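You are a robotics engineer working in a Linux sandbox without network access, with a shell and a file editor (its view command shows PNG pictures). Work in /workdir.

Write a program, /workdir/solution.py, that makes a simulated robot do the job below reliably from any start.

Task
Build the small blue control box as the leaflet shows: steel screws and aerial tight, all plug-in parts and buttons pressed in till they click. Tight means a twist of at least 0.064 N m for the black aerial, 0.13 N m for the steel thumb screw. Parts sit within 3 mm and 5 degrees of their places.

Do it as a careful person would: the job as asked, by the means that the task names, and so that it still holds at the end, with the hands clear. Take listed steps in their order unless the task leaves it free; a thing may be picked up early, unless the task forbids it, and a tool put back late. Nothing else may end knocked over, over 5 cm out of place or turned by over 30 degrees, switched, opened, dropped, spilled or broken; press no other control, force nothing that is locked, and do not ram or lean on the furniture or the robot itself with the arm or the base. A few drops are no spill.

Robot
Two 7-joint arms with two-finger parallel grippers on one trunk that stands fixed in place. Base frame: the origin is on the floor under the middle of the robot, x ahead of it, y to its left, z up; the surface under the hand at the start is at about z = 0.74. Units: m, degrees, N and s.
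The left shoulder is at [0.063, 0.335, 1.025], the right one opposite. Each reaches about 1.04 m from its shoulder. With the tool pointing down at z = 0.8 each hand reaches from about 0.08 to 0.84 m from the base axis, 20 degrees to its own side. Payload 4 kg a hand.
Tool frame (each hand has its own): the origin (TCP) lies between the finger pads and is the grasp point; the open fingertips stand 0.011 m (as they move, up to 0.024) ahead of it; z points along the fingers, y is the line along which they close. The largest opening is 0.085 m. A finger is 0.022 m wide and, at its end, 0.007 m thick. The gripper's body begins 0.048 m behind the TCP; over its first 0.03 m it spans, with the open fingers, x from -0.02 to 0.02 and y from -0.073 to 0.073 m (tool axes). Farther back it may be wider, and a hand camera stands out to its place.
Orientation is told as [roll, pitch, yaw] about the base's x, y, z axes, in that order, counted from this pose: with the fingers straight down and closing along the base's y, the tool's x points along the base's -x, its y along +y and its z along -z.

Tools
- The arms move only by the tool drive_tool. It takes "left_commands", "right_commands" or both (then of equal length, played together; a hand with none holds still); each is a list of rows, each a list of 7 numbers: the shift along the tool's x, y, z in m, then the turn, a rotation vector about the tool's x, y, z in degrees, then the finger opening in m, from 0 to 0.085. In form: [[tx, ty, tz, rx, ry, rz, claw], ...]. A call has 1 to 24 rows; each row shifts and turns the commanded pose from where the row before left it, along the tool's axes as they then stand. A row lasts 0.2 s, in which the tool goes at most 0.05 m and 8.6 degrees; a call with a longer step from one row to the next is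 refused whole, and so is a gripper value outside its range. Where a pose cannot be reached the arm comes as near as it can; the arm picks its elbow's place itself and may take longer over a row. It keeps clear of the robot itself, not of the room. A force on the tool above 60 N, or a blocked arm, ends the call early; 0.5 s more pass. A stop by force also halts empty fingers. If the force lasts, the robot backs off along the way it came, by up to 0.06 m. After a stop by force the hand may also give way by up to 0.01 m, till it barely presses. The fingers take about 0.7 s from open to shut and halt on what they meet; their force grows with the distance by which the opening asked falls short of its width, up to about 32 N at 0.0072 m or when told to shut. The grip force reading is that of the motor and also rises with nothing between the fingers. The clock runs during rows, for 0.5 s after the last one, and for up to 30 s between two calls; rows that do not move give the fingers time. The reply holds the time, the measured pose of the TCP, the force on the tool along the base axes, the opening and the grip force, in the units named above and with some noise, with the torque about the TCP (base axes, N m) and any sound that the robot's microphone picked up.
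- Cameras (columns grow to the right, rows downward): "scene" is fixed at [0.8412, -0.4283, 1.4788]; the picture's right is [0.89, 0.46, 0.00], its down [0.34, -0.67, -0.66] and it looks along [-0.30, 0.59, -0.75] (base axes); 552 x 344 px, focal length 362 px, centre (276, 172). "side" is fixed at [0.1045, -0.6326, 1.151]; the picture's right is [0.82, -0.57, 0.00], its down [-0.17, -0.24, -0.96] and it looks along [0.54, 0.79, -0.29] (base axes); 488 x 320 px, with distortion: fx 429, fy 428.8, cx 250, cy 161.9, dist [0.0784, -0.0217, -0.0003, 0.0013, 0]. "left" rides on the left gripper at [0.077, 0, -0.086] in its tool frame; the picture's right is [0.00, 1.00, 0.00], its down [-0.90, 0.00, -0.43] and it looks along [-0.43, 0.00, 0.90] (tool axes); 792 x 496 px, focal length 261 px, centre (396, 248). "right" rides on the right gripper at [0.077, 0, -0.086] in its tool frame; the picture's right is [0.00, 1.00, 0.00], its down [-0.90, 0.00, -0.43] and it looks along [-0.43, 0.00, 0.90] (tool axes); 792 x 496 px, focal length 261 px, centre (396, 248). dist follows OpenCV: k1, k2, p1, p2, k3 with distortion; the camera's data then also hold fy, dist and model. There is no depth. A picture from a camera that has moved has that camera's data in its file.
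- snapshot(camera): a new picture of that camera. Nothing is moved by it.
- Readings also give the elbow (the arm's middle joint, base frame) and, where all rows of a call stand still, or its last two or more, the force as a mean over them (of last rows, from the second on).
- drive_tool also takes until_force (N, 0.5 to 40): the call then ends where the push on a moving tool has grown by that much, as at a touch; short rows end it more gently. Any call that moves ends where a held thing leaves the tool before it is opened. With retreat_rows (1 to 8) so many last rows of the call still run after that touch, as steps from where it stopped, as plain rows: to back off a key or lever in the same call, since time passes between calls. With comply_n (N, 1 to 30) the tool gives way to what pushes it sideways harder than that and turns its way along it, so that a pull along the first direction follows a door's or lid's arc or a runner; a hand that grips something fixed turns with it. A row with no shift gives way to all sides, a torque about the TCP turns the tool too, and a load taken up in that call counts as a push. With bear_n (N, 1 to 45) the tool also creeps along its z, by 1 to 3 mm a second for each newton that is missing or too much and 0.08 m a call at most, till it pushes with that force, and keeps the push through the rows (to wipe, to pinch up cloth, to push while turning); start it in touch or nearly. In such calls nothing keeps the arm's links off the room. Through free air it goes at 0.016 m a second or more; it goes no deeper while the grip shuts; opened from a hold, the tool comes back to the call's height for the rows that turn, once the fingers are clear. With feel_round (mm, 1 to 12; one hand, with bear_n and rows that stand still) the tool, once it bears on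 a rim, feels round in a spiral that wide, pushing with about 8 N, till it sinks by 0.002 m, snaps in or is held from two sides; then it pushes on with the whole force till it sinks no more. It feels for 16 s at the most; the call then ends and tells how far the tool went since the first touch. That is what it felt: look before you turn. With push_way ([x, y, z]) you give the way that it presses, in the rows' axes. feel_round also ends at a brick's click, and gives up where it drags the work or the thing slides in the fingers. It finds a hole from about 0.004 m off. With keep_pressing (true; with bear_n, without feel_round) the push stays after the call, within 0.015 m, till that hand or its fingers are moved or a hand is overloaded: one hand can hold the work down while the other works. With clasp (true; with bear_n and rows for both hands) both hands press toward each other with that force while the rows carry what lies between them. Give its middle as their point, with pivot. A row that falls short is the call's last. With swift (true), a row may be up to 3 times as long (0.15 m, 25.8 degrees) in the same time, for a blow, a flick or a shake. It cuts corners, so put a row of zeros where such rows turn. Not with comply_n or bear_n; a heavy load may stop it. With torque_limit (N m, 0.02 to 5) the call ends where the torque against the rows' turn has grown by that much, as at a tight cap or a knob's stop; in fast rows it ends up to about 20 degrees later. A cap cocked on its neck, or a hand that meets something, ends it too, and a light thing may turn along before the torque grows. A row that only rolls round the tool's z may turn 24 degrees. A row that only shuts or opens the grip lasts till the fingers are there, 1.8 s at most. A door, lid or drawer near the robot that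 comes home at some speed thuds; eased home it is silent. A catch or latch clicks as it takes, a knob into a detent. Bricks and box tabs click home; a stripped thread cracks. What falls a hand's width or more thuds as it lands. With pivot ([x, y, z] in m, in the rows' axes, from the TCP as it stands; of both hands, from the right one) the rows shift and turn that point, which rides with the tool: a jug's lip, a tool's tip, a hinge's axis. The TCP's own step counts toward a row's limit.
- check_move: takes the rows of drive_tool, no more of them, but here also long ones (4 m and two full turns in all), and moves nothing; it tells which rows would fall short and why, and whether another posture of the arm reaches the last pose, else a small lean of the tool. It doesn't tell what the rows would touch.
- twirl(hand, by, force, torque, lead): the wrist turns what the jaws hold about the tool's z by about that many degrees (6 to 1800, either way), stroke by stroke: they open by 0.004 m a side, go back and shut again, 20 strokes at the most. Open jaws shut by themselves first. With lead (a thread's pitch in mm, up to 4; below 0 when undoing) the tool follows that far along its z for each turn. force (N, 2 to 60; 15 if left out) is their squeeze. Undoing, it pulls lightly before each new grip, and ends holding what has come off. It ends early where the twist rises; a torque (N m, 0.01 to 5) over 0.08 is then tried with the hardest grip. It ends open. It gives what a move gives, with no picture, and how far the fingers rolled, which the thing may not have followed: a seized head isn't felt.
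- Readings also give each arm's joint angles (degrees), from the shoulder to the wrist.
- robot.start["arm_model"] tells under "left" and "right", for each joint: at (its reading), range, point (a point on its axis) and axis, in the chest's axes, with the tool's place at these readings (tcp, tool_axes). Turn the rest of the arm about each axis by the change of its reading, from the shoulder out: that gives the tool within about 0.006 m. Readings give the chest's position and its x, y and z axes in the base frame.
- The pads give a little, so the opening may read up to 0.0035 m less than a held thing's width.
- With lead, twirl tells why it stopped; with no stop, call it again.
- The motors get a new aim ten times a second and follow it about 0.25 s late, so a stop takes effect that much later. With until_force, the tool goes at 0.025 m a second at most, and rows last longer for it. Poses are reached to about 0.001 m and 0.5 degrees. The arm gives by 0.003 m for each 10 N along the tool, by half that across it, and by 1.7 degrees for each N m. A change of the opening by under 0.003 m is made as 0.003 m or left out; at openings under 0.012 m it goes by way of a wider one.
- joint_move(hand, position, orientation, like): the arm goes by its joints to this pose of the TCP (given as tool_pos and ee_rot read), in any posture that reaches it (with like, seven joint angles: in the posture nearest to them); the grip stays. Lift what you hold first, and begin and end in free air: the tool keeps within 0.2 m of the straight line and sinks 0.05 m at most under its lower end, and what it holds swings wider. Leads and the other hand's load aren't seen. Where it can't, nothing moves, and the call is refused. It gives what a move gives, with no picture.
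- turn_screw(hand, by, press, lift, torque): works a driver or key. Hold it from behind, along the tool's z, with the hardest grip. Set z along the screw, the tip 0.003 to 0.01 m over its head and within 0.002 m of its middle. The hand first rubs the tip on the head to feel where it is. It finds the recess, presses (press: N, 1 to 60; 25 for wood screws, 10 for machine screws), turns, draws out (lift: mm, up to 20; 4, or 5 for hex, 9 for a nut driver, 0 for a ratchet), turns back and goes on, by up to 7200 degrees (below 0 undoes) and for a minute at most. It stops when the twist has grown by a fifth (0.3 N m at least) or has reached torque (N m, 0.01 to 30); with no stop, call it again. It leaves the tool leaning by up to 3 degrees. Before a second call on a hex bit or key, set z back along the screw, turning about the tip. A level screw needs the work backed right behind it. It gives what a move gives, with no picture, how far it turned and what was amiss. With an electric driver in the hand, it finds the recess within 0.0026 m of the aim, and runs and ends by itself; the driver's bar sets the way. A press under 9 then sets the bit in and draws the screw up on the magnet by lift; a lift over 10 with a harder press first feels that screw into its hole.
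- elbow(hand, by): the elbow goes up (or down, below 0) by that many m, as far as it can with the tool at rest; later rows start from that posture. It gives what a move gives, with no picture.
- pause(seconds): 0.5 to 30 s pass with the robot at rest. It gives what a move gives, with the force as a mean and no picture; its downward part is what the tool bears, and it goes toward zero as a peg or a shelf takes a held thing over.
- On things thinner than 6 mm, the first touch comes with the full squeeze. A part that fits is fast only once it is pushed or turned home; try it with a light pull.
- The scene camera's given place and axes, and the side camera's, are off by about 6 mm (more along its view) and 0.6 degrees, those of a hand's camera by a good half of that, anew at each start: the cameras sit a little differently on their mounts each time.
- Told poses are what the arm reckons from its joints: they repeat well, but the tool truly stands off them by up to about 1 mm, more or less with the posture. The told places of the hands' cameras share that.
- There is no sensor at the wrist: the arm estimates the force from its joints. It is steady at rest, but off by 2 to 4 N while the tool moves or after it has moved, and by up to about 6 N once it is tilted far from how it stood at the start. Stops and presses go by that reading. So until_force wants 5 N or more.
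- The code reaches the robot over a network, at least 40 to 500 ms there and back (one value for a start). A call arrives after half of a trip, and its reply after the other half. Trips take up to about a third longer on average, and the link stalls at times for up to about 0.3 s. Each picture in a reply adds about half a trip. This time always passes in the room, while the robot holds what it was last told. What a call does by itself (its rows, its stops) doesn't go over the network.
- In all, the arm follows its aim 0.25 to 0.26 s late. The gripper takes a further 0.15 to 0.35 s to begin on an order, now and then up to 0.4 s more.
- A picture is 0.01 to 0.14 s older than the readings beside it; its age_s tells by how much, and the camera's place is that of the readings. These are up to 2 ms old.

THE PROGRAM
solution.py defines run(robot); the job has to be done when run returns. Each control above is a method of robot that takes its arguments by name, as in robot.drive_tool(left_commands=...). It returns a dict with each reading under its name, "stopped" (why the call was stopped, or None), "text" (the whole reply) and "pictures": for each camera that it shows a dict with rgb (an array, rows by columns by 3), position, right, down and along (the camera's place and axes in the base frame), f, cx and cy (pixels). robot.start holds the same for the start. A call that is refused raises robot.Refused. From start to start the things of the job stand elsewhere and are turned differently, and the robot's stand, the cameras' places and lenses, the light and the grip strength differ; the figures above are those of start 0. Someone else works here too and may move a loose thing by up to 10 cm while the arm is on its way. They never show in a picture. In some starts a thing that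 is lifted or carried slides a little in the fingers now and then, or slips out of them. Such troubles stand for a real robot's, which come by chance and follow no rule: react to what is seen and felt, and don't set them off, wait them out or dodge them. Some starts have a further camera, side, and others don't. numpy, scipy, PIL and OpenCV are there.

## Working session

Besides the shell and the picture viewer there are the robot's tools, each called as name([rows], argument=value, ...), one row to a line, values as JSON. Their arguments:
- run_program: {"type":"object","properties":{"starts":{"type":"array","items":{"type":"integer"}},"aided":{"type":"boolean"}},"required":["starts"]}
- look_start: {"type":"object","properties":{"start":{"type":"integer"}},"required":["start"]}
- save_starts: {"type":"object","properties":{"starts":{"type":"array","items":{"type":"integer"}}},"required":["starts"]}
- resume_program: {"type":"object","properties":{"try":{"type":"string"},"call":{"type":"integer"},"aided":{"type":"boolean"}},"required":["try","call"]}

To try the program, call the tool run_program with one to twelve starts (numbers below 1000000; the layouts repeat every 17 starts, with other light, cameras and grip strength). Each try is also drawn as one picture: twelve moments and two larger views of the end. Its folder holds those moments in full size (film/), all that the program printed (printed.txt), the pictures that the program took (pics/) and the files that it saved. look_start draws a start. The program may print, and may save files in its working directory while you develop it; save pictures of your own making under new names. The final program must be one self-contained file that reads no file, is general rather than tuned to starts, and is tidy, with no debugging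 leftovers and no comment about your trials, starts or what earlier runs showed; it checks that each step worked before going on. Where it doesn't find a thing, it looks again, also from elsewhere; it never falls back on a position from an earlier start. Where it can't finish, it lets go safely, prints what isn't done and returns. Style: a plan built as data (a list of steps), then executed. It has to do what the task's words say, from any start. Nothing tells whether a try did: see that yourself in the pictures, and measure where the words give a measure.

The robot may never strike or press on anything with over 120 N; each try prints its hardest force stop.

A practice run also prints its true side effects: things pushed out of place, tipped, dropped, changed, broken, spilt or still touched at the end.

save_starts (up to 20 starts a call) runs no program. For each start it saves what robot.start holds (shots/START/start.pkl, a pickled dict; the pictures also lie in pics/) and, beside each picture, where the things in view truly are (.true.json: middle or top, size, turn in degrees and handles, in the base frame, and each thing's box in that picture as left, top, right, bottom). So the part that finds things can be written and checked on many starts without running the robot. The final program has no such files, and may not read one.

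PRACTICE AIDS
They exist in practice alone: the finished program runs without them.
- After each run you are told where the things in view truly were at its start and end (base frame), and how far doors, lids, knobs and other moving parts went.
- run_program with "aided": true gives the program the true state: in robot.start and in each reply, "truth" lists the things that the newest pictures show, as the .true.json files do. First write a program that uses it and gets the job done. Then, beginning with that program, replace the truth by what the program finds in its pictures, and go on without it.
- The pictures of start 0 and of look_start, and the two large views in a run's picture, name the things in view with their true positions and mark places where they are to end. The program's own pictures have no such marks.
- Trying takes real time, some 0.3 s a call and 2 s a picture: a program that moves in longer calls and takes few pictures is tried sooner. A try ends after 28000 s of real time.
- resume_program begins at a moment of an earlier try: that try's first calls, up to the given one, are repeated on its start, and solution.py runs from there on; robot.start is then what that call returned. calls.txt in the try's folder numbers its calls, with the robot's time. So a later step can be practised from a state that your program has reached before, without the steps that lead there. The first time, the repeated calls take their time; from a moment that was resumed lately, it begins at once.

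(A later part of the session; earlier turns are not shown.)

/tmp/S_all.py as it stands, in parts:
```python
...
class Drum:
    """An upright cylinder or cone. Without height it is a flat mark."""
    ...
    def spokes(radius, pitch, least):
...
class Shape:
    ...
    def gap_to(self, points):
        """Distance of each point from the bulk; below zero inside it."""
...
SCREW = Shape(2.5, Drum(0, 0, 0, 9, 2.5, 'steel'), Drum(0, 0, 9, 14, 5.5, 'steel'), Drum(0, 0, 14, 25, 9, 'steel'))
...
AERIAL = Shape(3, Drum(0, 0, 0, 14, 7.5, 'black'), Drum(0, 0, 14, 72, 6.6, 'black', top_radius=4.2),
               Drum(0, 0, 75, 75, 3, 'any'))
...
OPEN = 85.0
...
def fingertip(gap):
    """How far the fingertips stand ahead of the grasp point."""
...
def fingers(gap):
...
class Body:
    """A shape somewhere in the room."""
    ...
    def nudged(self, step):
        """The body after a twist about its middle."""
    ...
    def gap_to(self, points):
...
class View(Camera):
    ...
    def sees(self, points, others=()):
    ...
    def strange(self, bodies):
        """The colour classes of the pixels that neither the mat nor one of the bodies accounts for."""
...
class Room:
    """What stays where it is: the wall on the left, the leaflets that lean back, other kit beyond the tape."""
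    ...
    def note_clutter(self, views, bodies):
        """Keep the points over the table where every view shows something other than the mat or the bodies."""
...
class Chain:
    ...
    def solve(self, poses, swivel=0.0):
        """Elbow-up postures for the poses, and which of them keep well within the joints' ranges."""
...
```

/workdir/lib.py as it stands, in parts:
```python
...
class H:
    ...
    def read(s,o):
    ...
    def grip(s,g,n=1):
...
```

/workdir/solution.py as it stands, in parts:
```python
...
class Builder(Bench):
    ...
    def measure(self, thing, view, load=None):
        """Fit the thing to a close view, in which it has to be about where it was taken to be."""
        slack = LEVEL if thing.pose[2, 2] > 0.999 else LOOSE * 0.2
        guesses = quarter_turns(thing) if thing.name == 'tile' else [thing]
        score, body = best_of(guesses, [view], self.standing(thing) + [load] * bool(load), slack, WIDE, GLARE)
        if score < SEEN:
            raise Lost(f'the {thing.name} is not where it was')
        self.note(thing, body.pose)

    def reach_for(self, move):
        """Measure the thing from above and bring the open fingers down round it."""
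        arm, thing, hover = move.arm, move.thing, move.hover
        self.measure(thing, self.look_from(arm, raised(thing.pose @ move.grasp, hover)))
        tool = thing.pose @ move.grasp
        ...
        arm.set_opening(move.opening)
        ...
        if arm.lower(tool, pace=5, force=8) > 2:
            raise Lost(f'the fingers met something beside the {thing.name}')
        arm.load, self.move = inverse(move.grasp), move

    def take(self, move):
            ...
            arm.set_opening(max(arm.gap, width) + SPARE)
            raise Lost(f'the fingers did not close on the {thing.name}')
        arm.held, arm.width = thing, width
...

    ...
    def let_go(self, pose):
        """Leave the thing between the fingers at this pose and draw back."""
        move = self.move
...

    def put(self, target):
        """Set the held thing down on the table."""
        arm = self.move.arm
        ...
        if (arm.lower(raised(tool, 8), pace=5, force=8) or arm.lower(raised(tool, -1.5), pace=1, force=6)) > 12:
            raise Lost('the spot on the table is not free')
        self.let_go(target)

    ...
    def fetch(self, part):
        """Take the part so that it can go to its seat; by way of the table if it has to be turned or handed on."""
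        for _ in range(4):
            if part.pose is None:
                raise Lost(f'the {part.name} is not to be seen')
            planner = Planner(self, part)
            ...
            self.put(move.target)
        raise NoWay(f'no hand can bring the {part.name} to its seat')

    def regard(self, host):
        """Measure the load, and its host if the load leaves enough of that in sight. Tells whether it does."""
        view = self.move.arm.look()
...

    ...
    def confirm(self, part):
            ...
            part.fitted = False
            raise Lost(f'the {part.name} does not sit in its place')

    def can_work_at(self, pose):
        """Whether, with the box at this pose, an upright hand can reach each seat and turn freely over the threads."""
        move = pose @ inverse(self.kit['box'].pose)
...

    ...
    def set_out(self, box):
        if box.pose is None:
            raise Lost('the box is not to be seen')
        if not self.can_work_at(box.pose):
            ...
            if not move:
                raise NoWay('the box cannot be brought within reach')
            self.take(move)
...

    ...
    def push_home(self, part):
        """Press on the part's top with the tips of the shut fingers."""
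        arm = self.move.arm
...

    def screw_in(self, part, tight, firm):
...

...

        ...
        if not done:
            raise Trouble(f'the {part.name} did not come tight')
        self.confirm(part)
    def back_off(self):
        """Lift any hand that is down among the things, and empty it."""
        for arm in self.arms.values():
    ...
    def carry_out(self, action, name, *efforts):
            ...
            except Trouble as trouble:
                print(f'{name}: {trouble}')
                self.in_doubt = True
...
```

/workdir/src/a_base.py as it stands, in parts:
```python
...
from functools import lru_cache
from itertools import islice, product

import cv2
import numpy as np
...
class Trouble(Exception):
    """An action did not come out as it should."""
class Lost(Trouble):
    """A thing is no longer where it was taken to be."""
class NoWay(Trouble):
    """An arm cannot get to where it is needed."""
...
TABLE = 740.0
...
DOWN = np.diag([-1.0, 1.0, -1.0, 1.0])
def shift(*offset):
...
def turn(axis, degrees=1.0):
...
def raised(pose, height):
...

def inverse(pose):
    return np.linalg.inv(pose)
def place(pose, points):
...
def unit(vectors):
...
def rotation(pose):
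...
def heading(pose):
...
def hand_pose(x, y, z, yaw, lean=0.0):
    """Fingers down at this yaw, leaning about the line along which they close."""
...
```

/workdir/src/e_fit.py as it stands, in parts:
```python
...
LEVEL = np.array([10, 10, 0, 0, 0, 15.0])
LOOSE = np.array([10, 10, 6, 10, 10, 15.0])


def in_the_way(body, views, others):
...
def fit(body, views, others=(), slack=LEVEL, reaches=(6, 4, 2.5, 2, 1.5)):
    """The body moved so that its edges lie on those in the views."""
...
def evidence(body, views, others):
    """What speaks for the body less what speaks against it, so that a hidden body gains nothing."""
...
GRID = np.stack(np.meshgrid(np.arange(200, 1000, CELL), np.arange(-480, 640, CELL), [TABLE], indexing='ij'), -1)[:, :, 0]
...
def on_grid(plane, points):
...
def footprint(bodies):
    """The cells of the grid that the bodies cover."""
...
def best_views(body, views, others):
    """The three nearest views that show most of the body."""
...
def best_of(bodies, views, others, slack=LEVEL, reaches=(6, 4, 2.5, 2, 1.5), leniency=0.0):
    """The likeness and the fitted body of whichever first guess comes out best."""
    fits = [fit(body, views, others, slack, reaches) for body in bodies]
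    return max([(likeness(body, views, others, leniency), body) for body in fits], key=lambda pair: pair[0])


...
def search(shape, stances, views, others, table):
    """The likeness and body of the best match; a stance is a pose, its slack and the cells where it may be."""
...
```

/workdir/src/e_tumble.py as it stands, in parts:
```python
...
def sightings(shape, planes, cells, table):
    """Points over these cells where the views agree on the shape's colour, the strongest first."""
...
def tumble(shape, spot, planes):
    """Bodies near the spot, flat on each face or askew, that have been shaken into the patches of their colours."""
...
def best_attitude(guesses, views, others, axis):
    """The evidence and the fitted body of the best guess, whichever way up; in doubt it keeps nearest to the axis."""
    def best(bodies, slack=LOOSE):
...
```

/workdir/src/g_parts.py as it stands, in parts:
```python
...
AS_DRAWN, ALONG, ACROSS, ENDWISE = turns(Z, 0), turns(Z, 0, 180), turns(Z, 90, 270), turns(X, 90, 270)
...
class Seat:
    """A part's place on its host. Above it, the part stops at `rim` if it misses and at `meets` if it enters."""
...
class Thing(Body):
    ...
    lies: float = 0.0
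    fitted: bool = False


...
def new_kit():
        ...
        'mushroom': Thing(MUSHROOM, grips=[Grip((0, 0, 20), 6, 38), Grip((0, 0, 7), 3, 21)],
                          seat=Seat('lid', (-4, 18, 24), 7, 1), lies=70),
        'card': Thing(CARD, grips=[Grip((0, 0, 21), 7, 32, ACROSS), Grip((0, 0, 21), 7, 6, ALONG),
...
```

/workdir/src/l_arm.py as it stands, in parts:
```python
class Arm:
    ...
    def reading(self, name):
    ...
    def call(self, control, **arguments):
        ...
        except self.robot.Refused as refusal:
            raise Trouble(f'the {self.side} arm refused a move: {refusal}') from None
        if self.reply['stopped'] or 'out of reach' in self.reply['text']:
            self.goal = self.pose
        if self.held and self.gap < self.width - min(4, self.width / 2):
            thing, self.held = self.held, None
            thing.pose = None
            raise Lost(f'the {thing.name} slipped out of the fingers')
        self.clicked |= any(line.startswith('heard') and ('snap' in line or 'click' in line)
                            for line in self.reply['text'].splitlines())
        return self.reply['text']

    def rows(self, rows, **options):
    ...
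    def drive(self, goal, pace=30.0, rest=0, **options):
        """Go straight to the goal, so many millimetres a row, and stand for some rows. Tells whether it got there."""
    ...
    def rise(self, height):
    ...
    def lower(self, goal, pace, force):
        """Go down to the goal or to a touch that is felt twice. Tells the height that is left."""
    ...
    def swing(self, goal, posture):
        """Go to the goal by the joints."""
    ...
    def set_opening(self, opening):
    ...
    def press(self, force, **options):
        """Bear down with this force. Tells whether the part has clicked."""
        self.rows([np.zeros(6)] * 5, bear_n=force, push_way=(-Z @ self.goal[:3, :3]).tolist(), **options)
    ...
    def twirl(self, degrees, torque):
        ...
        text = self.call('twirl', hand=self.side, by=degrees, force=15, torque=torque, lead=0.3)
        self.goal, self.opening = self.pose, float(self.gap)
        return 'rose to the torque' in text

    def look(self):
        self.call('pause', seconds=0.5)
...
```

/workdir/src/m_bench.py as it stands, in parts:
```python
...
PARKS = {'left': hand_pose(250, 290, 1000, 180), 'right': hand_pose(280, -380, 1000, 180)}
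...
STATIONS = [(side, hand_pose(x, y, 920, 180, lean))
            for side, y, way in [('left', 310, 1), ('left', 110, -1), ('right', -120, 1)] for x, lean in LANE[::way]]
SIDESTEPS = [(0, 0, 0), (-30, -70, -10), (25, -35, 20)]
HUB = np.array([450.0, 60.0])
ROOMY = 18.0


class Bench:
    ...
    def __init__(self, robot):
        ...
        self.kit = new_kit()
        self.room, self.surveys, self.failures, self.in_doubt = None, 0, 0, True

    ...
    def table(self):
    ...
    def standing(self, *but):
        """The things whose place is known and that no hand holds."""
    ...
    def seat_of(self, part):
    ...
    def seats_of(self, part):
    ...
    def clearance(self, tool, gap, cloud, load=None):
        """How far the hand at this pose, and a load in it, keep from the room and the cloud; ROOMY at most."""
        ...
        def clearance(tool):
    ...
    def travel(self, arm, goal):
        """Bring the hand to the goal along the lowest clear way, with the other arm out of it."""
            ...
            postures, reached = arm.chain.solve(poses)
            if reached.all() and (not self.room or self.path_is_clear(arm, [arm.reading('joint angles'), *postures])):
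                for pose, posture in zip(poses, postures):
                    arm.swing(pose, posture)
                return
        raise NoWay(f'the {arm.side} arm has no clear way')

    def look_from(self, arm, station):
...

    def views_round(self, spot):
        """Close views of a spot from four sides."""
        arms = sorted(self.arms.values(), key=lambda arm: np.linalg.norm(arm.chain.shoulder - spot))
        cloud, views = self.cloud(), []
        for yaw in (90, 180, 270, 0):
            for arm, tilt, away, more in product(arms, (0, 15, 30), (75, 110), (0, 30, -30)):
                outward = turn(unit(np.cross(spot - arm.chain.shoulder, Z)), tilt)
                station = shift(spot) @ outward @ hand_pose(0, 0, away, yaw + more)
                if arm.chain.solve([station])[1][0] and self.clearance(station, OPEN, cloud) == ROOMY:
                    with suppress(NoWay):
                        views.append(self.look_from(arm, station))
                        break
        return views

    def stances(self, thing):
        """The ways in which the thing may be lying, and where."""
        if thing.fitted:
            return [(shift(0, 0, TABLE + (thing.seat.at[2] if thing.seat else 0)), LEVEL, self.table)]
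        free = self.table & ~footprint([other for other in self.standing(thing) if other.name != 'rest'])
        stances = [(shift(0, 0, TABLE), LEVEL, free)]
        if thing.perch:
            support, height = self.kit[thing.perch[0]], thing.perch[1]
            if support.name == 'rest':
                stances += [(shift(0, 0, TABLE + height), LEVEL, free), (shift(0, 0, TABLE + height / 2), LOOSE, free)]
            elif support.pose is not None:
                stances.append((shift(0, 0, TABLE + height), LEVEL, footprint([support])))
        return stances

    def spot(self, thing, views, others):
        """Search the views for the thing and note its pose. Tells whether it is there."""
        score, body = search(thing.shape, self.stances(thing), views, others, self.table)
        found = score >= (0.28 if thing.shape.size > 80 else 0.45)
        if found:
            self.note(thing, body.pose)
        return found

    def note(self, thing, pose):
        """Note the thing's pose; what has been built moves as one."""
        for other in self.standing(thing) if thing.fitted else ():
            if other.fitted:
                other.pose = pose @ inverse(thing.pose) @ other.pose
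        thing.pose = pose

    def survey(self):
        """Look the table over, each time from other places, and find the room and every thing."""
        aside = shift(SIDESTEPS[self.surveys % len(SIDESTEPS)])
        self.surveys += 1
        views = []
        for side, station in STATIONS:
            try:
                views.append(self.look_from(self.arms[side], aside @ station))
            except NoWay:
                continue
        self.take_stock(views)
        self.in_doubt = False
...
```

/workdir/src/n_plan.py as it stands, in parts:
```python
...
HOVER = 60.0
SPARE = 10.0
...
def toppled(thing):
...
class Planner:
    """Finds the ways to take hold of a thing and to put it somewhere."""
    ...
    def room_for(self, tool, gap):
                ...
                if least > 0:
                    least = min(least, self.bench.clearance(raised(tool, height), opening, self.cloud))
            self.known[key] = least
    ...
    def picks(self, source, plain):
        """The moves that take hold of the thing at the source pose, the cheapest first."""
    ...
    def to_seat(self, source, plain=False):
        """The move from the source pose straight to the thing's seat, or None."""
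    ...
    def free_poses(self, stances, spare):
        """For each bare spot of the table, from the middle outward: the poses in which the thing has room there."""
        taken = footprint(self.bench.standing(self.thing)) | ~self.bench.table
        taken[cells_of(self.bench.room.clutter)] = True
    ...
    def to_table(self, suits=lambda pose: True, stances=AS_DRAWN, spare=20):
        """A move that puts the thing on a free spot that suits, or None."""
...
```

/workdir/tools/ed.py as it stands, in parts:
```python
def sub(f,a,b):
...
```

```bash
cd /workdir && python3 - <<'EOF'
import sys; sys.path.insert(0,'tools')
from ed import sub
sub('src/a_base.py','''def inverse(pose):''','''def drawn_back(tool, length):
    """The tool moved upward, but not along the line on which its fingers close."""
    return shift(length * unit(Z - tool[2, 1] * tool[:3, 1])) @ tool


def inverse(pose):''')
sub('src/g_parts.py','''    fitted: bool = False
''','''    last: np.ndarray = None
    fallen: bool = False
    clicked: bool = False
    fitted: bool = False
''')
sub('src/g_parts.py',"seat=Seat('lid', (-4, 18, 24), 7, 1), lies=70)","seat=Seat('lid', (-4, 18, 24), 7, 1), lies=62)")
sub('src/l_arm.py',"raise Trouble(f'the {self.side} arm refused","raise NoWay(f'the {self.side} arm refused")
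sub('src/l_arm.py','''        if self.held and self.gap < self.width - min(4, self.width / 2):
            thing, self.held = self.held, None
            thing.pose = None
            raise Lost(f'the {thing.name} slipped out of the fingers')
        self.clicked |= any(line.startswith('heard') and ('snap' in line or 'click' in line)
                            for line in self.reply['text'].splitlines())
        return self.reply['text']
''','''        text = self.reply['text']
        self.clicked |= any(line.startswith('heard') and ('snap' in line or 'click' in line) for line in text.splitlines())
        if self.held and (not self.grips(self.width) or 'left the tool' in text):
            self.take_loss()
        return text

    def grips(self, width):
        return width - min(4, width / 2) < self.gap < width + 2.5

    def take_loss(self):
        """The load has slid. It is gone, unless the fingers have caught it by a thinner part."""
        thing, self.held = self.held, None
        self.call('pause', seconds=1.5)
        if self.gap > 1.5:
            self.held, self.width = thing, float(self.gap)
            raise Trouble(f'the {thing.name} slid far in the fingers')
        thing.pose, thing.last, thing.fallen = None, self.pose @ self.load, True
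        raise Lost(f'the {thing.name} slipped out of the fingers')
''')
sub('src/l_arm.py','''        self.goal, self.opening = self.pose, float(self.gap)
''','''        self.goal, self.opening = self.pose, float(self.gap)
        if self.gap < 5:
            raise Lost('there is nothing between the fingers to turn')
''')
sub('src/l_arm.py','''self.goal = self.pose
        return self.clicked
''','''self.goal = self.pose
''')
sub('src/l_arm.py',"Bear down with this force. Tells whether the part has clicked.","Bear down with this force.")

s=open('src/m_bench.py').read()
a=s.index('    def views_round');b=s.index('    def stances')
s=s[:a]+'''    def views_round(self, spot):
        """Close views of a spot from four sides, or as near to that as the room and the arms allow."""
        arms = sorted(self.arms.values(), key=lambda arm: np.linalg.norm(arm.chain.shoulder - spot))
        cloud, views = self.cloud(), []
        for yaw in (90, 180, 270, 0):
            for inward, arm, tilt, away, more in product((0, 50, 100), arms, (0, 15, 30), (75, 110), (0, 30, -30)):
                outward = turn(unit(np.cross(spot - arm.chain.shoulder, Z)), tilt)
                station = shift(inward * unit(HUB - spot[:2]), 0) @ shift(spot) @ outward @ hand_pose(0, 0, away, yaw + more)
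                if self.clearance(station, OPEN, cloud) > 12 and arm.chain.solve([station])[1][0]:
                    with suppress(NoWay):
                        views.append(self.look_from(arm, station))
                        break
        return views

'''+s[b:]
a=s.index('    def stances');
s=s[:a]+'''    def stances(self, thing):
        """The ways in which the thing may be standing, and where."""
        ours = self.room.ours if self.room else self.table
        if thing.fitted:
            return [(shift(0, 0, TABLE + (thing.seat.at[2] if thing.seat else 0)), LEVEL, ours)]
        free = ours & ~footprint([other for other in self.standing(thing) if other.name != 'rest'])
        stances = [(shift(0, 0, TABLE), LEVEL, free)]
        if thing.perch:
            support, height = self.kit[thing.perch[0]], thing.perch[1]
            if support.name == 'rest':
                stances += [(shift(0, 0, TABLE + height), LEVEL, free), (shift(0, 0, TABLE + height / 2), LOOSE, free)]
            elif support.pose is not None:
                stances.append((shift(0, 0, TABLE + height), LEVEL, footprint([support])))
        return stances

    def spot(self, thing, others):
        """Search the survey for the thing standing upright, and note its pose if it is there."""
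        score, body = search(thing.shape, self.stances(thing), self.views, others, self.table)
        if score >= (0.28 if thing.shape.size > 80 else 0.45):
            self.note(thing, body.pose)

    def note(self, thing, pose):
        """Note the thing's pose; what has been built moves as one."""
        for other in self.standing(thing) if thing.fitted else ():
            if other.fitted:
                other.pose = pose @ inverse(thing.pose) @ other.pose
        thing.pose = pose

    @property
    def shell(self):
        """The outermost large part of what has been built."""
        return self.kit['lid' if self.kit['lid'].fitted else 'box']

    def survey(self):
        """Look the table over, each time from other places, and find the room and every thing."""
        aside = shift(SIDESTEPS[self.surveys % len(SIDESTEPS)])
        self.surveys += 1
        self.views = []
        for side, station in STATIONS:
            with suppress(NoWay):
                self.views.append(self.look_from(self.arms[side], aside @ station))
        self.take_stock()

    def take_stock(self):
        loose = [thing for thing in self.kit.values() if not thing.fitted]
        for thing in loose:
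            thing.last, thing.pose = thing.last if thing.pose is None else thing.pose, None
        if self.shell.fitted:
            self.spot(self.shell, [])
        for thing in [thing for thing in loose if thing.shape.size > 50]:
            self.spot(thing, self.standing())
        self.room = self.room or Room(self.views, self.standing())
        for thing in [thing for thing in loose if thing.pose is None]:
            self.spot(thing, self.standing())
        self.room.note_clutter(self.views, self.standing())

    def leads(self, thing, others):
        """Places worth a close look: where the thing was last, then where the survey shows something like it."""
        if thing.last is not None:
            yield np.minimum(Body(thing.shape, thing.last).middle, [np.inf, np.inf, TABLE + 45])
        planes = {view: view.strange(others) for view in self.views}
        matches = []
        for spot in sightings(thing.shape, planes, self.table, self.table)[:16]:
            views = best_views(Body(thing.shape, shift(spot - thing.shape.middle)), self.views, others)
            if views:
                bodies = [fit(body, views, others, LOOSE)
                          for body in tumble(thing.shape, spot, {view: planes[view] for view in views})]
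                matches.append(max([(evidence(body, views, others) - 0.15 * ~on_grid(self.room.ours, spot), body.middle)
                                    for body in bodies], key=first))
        yield from [middle for _, middle in sorted(matches, key=first, reverse=True)[:3]]

    def find_near(self, thing, lead):
        """The evidence and body of the best match, in any attitude, in close views round the lead."""
        views = self.views_round(lead)
        if not views:
            return 0.0, None
        if self.shell.fitted and self.shell is not thing and self.shell.gap_to(lead[None]) < 60:
            self.note(self.shell, fit(self.shell, views, self.standing(self.shell)).pose)
        others = self.standing(thing)
        planes = {view: view.strange(others) for view in views}
        spots = sightings(thing.shape, planes, np.linalg.norm((GRID - lead)[..., :2], axis=-1) < 70, self.table)
        before = Body(thing.shape, shift(lead) if thing.last is None else thing.last)
        guesses = [tumble(thing.shape, spot, planes) for spot in spots[:3]] + [[before]]
        return max([best_attitude(bodies, views, others, before.pose[:3, 2]) for bodies in guesses], key=first)

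    def hunt(self, thing):
        """Find the thing however it lies."""
        matches = []
        for lead in self.leads(thing, self.standing(thing)):
            matches.append(self.find_near(thing, lead))
            if matches[-1][0] > SURE:
                break
        score, body = max(matches, key=first, default=(0.0, None))
        thing.pose = body.pose if score > LIKELY else None
        if thing.pose is None:
            raise Lost(f'the {thing.name} is not to be seen')
'''
s=s.replace("ROOMY = 18.0\n","ROOMY = 18.0\nSURE, LIKELY = 0.28, 0.2\n").replace("self.room, self.surveys, self.failures, self.in_doubt = None, 0, 0, True","self.room, self.views, self.surveys, self.failures = None, [], 0, 0")
s=s.replace('''                for pose, posture in zip(poses, postures):
                    arm.swing(pose, posture)
                return
''','''                with suppress(NoWay):
                    for pose, posture in zip(poses, postures):
                        arm.swing(pose, posture)
                    return
''')
open('src/m_bench.py','w').write(s)
sub('src/a_base.py',"from itertools import islice, product\n","from itertools import islice, product\nfrom operator import itemgetter\n")
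sub('src/e_fit.py',"LOOSE = np.array([10, 10, 6, 10, 10, 15.0])\n","LOOSE = np.array([10, 10, 6, 10, 10, 15.0])\nfirst = itemgetter(0)\n")
sub('src/e_fit.py',"key=lambda pair: pair[0])","key=first)")
sub('src/e_tumble.py',""" for body in fits],
                   key=lambda pair: pair[0])"""," for body in fits], key=first)")
sub('src/n_plan.py',"~self.bench.table","~self.bench.room.ours")
sub('src/n_plan.py',"self.bench.clearance(raised(tool, height), opening, self.cloud)","self.bench.clearance(drawn_back(tool, height), opening, self.cloud)")
EOF
cat > src/p_job.py <<'EOF'


# ---------------------------------------------------------------- handling

SEEN = 0.35
GLARE = 0.5
WIDE = (9, 6, 4, 2.5, 2, 1.5)


class Handler(Bench):
    """Takes things and puts them down, checking each action by sight and touch."""

    def __init__(self, robot):
        super().__init__(robot)
        self.move = None

    def measure(self, thing, view, load=None):
        """Fit the thing to a close view, in which it has to be about where it was taken to be."""
        away = unit((thing.middle - view.eye) * (X + Y))
        guesses = [thing.nudged(np.r_[step * away, 0, 0, 0]) for step in (0, -4, 4)]
        score, body = best_of(guesses, [view], self.standing(thing) + [load] * bool(load), LEVEL, WIDE, GLARE)
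        if score < SEEN:
            raise Lost(f'the {thing.name} is not where it was')
        self.note(thing, body.pose)

    def reach_for(self, move):
        """Measure the thing from above and bring the open fingers down round it."""
        arm, thing, hover = move.arm, move.thing, move.hover
        self.measure(thing, self.look_from(arm, drawn_back(thing.pose @ move.grasp, hover)))
        tool = thing.pose @ move.grasp
        arm.set_opening(move.opening)
        arm.drive(drawn_back(tool, hover), rest=1)
        if arm.lower(tool, pace=5, force=8) > 2:
            raise Lost(f'the fingers met something beside the {thing.name}')
        arm.load, self.move = inverse(move.grasp), move

    def take(self, move):
        """Grip the thing, measure it in the fingers while it still rests at a known height, and lift it."""
        arm, thing, width = move.arm, move.thing, move.grip.width
        self.reach_for(move)
        arm.set_opening(0)
        if not arm.grips(width):
            arm.set_opening(max(arm.gap, width) + SPARE)
            raise Lost(f'the fingers did not close on the {thing.name}')
        arm.held, arm.width = thing, width
        view = arm.look()
        gripped = fit(Body(thing.shape, view.hand.pose @ arm.load), [view], self.standing(), LEVEL / 10, (4, 2.5, 2, 1.5))
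        arm.load = inverse(view.hand.pose) @ gripped.pose
        arm.rise(HOVER)

    def regard_load(self, view):
        """Measure how far the held thing has slid up or down in the fingers."""
        arm = self.move.arm
        guesses = [Body(arm.held.shape, raised(view.hand.pose @ arm.load, rise)) for rise in (0, 3, -3, -6, -10)]
        _, load = best_of(guesses, [view], [], np.array([0, 0, 3, 0.5, 0.5, 0.5]), leniency=GLARE)
        arm.load = inverse(view.hand.pose) @ load.pose
        return load

    def let_go(self, pose):
        """Leave the thing between the fingers at this pose and draw back."""
        move = self.move
        move.arm.held, move.thing.pose = None, pose
        move.arm.set_opening(move.opening)
        move.arm.drive(drawn_back(move.arm.goal, move.hover), pace=15)

    def put(self, target):
        """Set the held thing down on the table."""
        arm = self.move.arm
        self.regard_load(self.look_from(arm, raised(target @ self.move.grasp, HOVER)))
        tool = target @ inverse(arm.load)
        if (arm.lower(raised(tool, 8), pace=5, force=8) or arm.lower(raised(tool, -1.5), pace=1, force=6)) > 20:
            raise Lost('the spot on the table is not free')
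        self.let_go(target)

    def set_aside(self):
        """Put down what is held: upright if that can be done, else on its side, else where it came from."""
        move = replace(self.move, wrist=self.move.arm.reading('joint angles')[6])
        planner = Planner(self, move.thing)
        ways = (planner.best([move], targets) for stances in (AS_DRAWN, toppled(move.thing))
                for targets in islice(filter(None, planner.free_poses(stances, 25)), 40))
        self.put(next(filter(None, ways), replace(move, target=move.thing.pose)).target)

    def fetch(self, part):
        """Take the part so that it can go to its seat; by way of the table if it has to be turned or handed on."""
        for _ in range(5):
            if part.pose is None:
                raise Lost(f'the {part.name} is not to be seen')
            planner = Planner(self, part)
            move = planner.to_seat(part.pose)
            if move:
                return self.take(move)
            move = (planner.to_table(lambda pose: planner.to_seat(pose, plain=True))
                    or planner.to_table(stances=toppled(part), spare=45))
            if not move:
                break
            self.take(move)
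            self.put(move.target)
            part.last = move.target
            self.hunt(part)
        raise NoWay(f'no hand can bring the {part.name} to its seat')

    def back_off(self):
        """Lift any hand that is down among the things, and empty it."""
        for arm in self.arms.values():
            arm.rise(max(0, TABLE + 125 - arm.goal[2, 3]))
            if arm.held:
                self.set_aside()


# ---------------------------------------------------------------- building

class Builder(Handler):
    """Fits the parts, and checks each by touch, sound and sight."""

    def regard(self, host):
        """Measure the load, and its host if the load leaves enough of that in sight. Tells whether it does."""
        view = self.move.arm.look()
        load = self.regard_load(view)
        in_sight = view.sees(host.points, [load]).mean() > 0.3
        if in_sight:
            self.measure(host, view, load)
        return in_sight

    def bring(self, part):
        """Hold the part over its seat, with both measured. Returns which way round it goes in."""
        self.fetch(part)
        arm, tool = self.move.arm, raised(self.move.target @ self.move.grasp, HOVER)
        way = inverse(self.seat_of(part)) @ self.move.target
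        for back in (110, 60, 0) if part.shape.size > 80 else (0, 60, 110):
            with suppress(NoWay):
                self.travel(arm, shift(-back * unit(tool[:3, 0] * (X + Y))) @ tool)
                if self.regard(self.kit[part.seat.host]):
                    break
        self.travel(arm, raised(self.seat_of(part) @ way, HOVER) @ inverse(arm.load))
        return way

    def insert(self, part, force=0):
        """Bring the part into its seat, or with the force till it clicks, and keep hold of it. Returns the seat."""
        way = self.bring(part)
        arm, rim = self.move.arm, part.seat.rim
        arm.clicked = False

        def entered():
            return (arm.pose @ arm.load)[2, 3] - seat[2, 3] < (rim + part.seat.meets) / 2

        for attempt in range(3):
            arm.drive(raised(self.seat_of(part) @ way, rim + 8) @ inverse(arm.load), pace=8)
            self.regard(self.kit[part.seat.host])
            seat = self.seat_of(part) @ way
            arm.drive(raised(seat, rim + 4) @ inverse(arm.load), pace=4, rest=1)
            arm.lower(raised(seat, -1.5) @ inverse(arm.load), pace=1, force=6)
            if force and not arm.clicked:
                arm.press(force)
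            if not (arm.clicked if force else entered()):
                arm.press(force + 8, feel_round=3)
            part.clicked |= arm.clicked
            if part.clicked or entered() and (attempt or not force):
                return seat
        raise Trouble(f'the {part.name} does not go in')

    def sits(self, part, pose, proud=0.0):
        """Whether the pose is that of the part in its seat, or proud of it by no more than so much."""
        if pose is None:
            return False
        offset = min([inverse(seat) @ pose for seat in self.seats_of(part)], key=lambda p: np.linalg.norm(rotation(p)))
        aside = place(offset, part.shape.middle) - part.shape.middle
        return (np.linalg.norm(rotation(offset)[:3 - part.shape.round]) < (8 if proud else 4.5)
                and np.linalg.norm(aside[:2]) < 2.2 and -3 < aside[2] < proud + 1.8)

    def confirm(self, part):
        """Look whether the part sits in its seat; in doubt, from all round."""
        view = self.look_from(self.move.arm, self.move.arm.goal)
        self.measure(self.kit[part.seat.host], view) if part.shape.size < 80 else self.measure(part, view)
        part.pose = min(self.seats_of(part), key=lambda seat: np.linalg.norm(rotation(inverse(seat) @ part.pose)))
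        score, body = best_of([part], [view], self.standing(part), np.array([0.5, 0.5, 3, 1, 1, 1]), leniency=GLARE)
        if score < 0.5 or not self.sits(part, body.pose):
            part.last = part.pose
            self.hunt(part)
            if not self.sits(part, part.pose):
                raise Trouble(f'the {part.name} does not sit in its place')
        part.fitted = True

    def push_home(self, part):
        """Press on the part's top with the tips of the shut fingers."""
        arm = self.move.arm
        top = place(part.pose, part.shape.high * Z)
        tool = hand_pose(*top[:2], top[2] + fingertip(0), heading(part.pose @ self.move.grasp @ DOWN))
        self.travel(arm, raised(tool, 45))
        arm.set_opening(0)
        arm.clicked = False
        arm.lower(raised(tool, 12), pace=5, force=8)
        arm.lower(raised(tool, -1), pace=1, force=6)
        arm.press(32)
        part.clicked |= arm.clicked
        arm.rise(45)

    def can_work_at(self, pose):
        """Whether, with the box at this pose, an upright hand can reach each seat and turn freely over the threads."""
        move = pose @ inverse(self.kit['box'].pose)
        for part in self.kit.values():
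            if part.seat:
                spot = (move @ self.seat_of(part))[:3, 3]
                tools = [hand_pose(*spot[:2], spot[2] + z, yaw) for z in (30, 120) for yaw in (180, 90)]
                sweep = spot + (105 if part.shape in (SCREW, AERIAL) else 60) * Drum.spokes(1, 1, 16) + 105 * Z
                if self.room.gap_to(sweep).min() < 3 or not any(
                        arm.chain.solve(tools)[1].all() for arm in self.arms.values()):
                    return False
        return True

    # The steps of the plan.

    def set_out(self, box):
        if box.pose is None:
            raise Lost('the box is not to be seen')
        if not self.can_work_at(box.pose):
            move = Planner(self, box).to_table(self.can_work_at)
            if not move:
                raise NoWay('the box cannot be brought within reach')
            self.take(move)
            self.put(move.target)
            self.measure(box, self.look_from(move.arm, move.arm.goal))
        box.fitted = True

    def lay_in(self, part):
        if self.sits(part, part.pose):
            part.fitted = True
        else:
            self.let_go(self.insert(part))
            self.confirm(part)

    def snap_in(self, part, force):
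        if not self.sits(part, part.pose, part.seat.meets):
            self.let_go(self.insert(part, force))
        if not part.clicked:
            self.push_home(part)
        self.confirm(part)

    def screw_in(self, part, tight, firm):
        if not self.sits(part, part.pose, part.seat.meets):
            seat = self.insert(part)
            if not self.move.plain:
                self.let_go(raised(seat, part.seat.meets))
        if not self.move.arm.held:
            self.reach_for(Planner(self, part).picks(part.pose, True)[0])
        arm, part.pose = self.move.arm, self.seat_of(part)
        height = (part.pose @ self.move.grasp)[2, 3] + 1.5

        def twirl(degrees, torque):
            if not arm.held:
                arm.drive(hand_pose(*arm.goal[:2, 3], height, heading(arm.goal @ DOWN)), pace=3)
            return arm.twirl(degrees, torque)

        done = any(twirl(850, 0.045) for _ in range(5)) and any(twirl(50, tight) for _ in range(3))
        if done:
            twirl(30, firm)
        self.let_go(part.pose)
        if not done:
            raise Trouble(f'the {part.name} did not come tight')
        self.confirm(part)

    def carry_out(self, action, name, *efforts):
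        """Try a step until it works, looking everything over after each failure. Tells whether it did."""
        part = self.kit[name]
        for self.failures in range(8):
            try:
                if self.failures or not self.room:
                    self.back_off()
                    self.survey()
                if self.failures:
                    self.hunt(part)
                    self.room.note_clutter(self.views, self.standing())
                action(self, part, *efforts)
                return True
            except Trouble as trouble:
                print(f'{name}: {trouble}')
        return False

    def withdraw(self):
        """Empty the hands and take them clear."""
        for _ in range(3):
            with suppress(Trouble):
                self.back_off()
                for side, arm in self.arms.items():
                    self.travel(arm, PARKS[side])
                return
EOF
```

```text
(no output)
```

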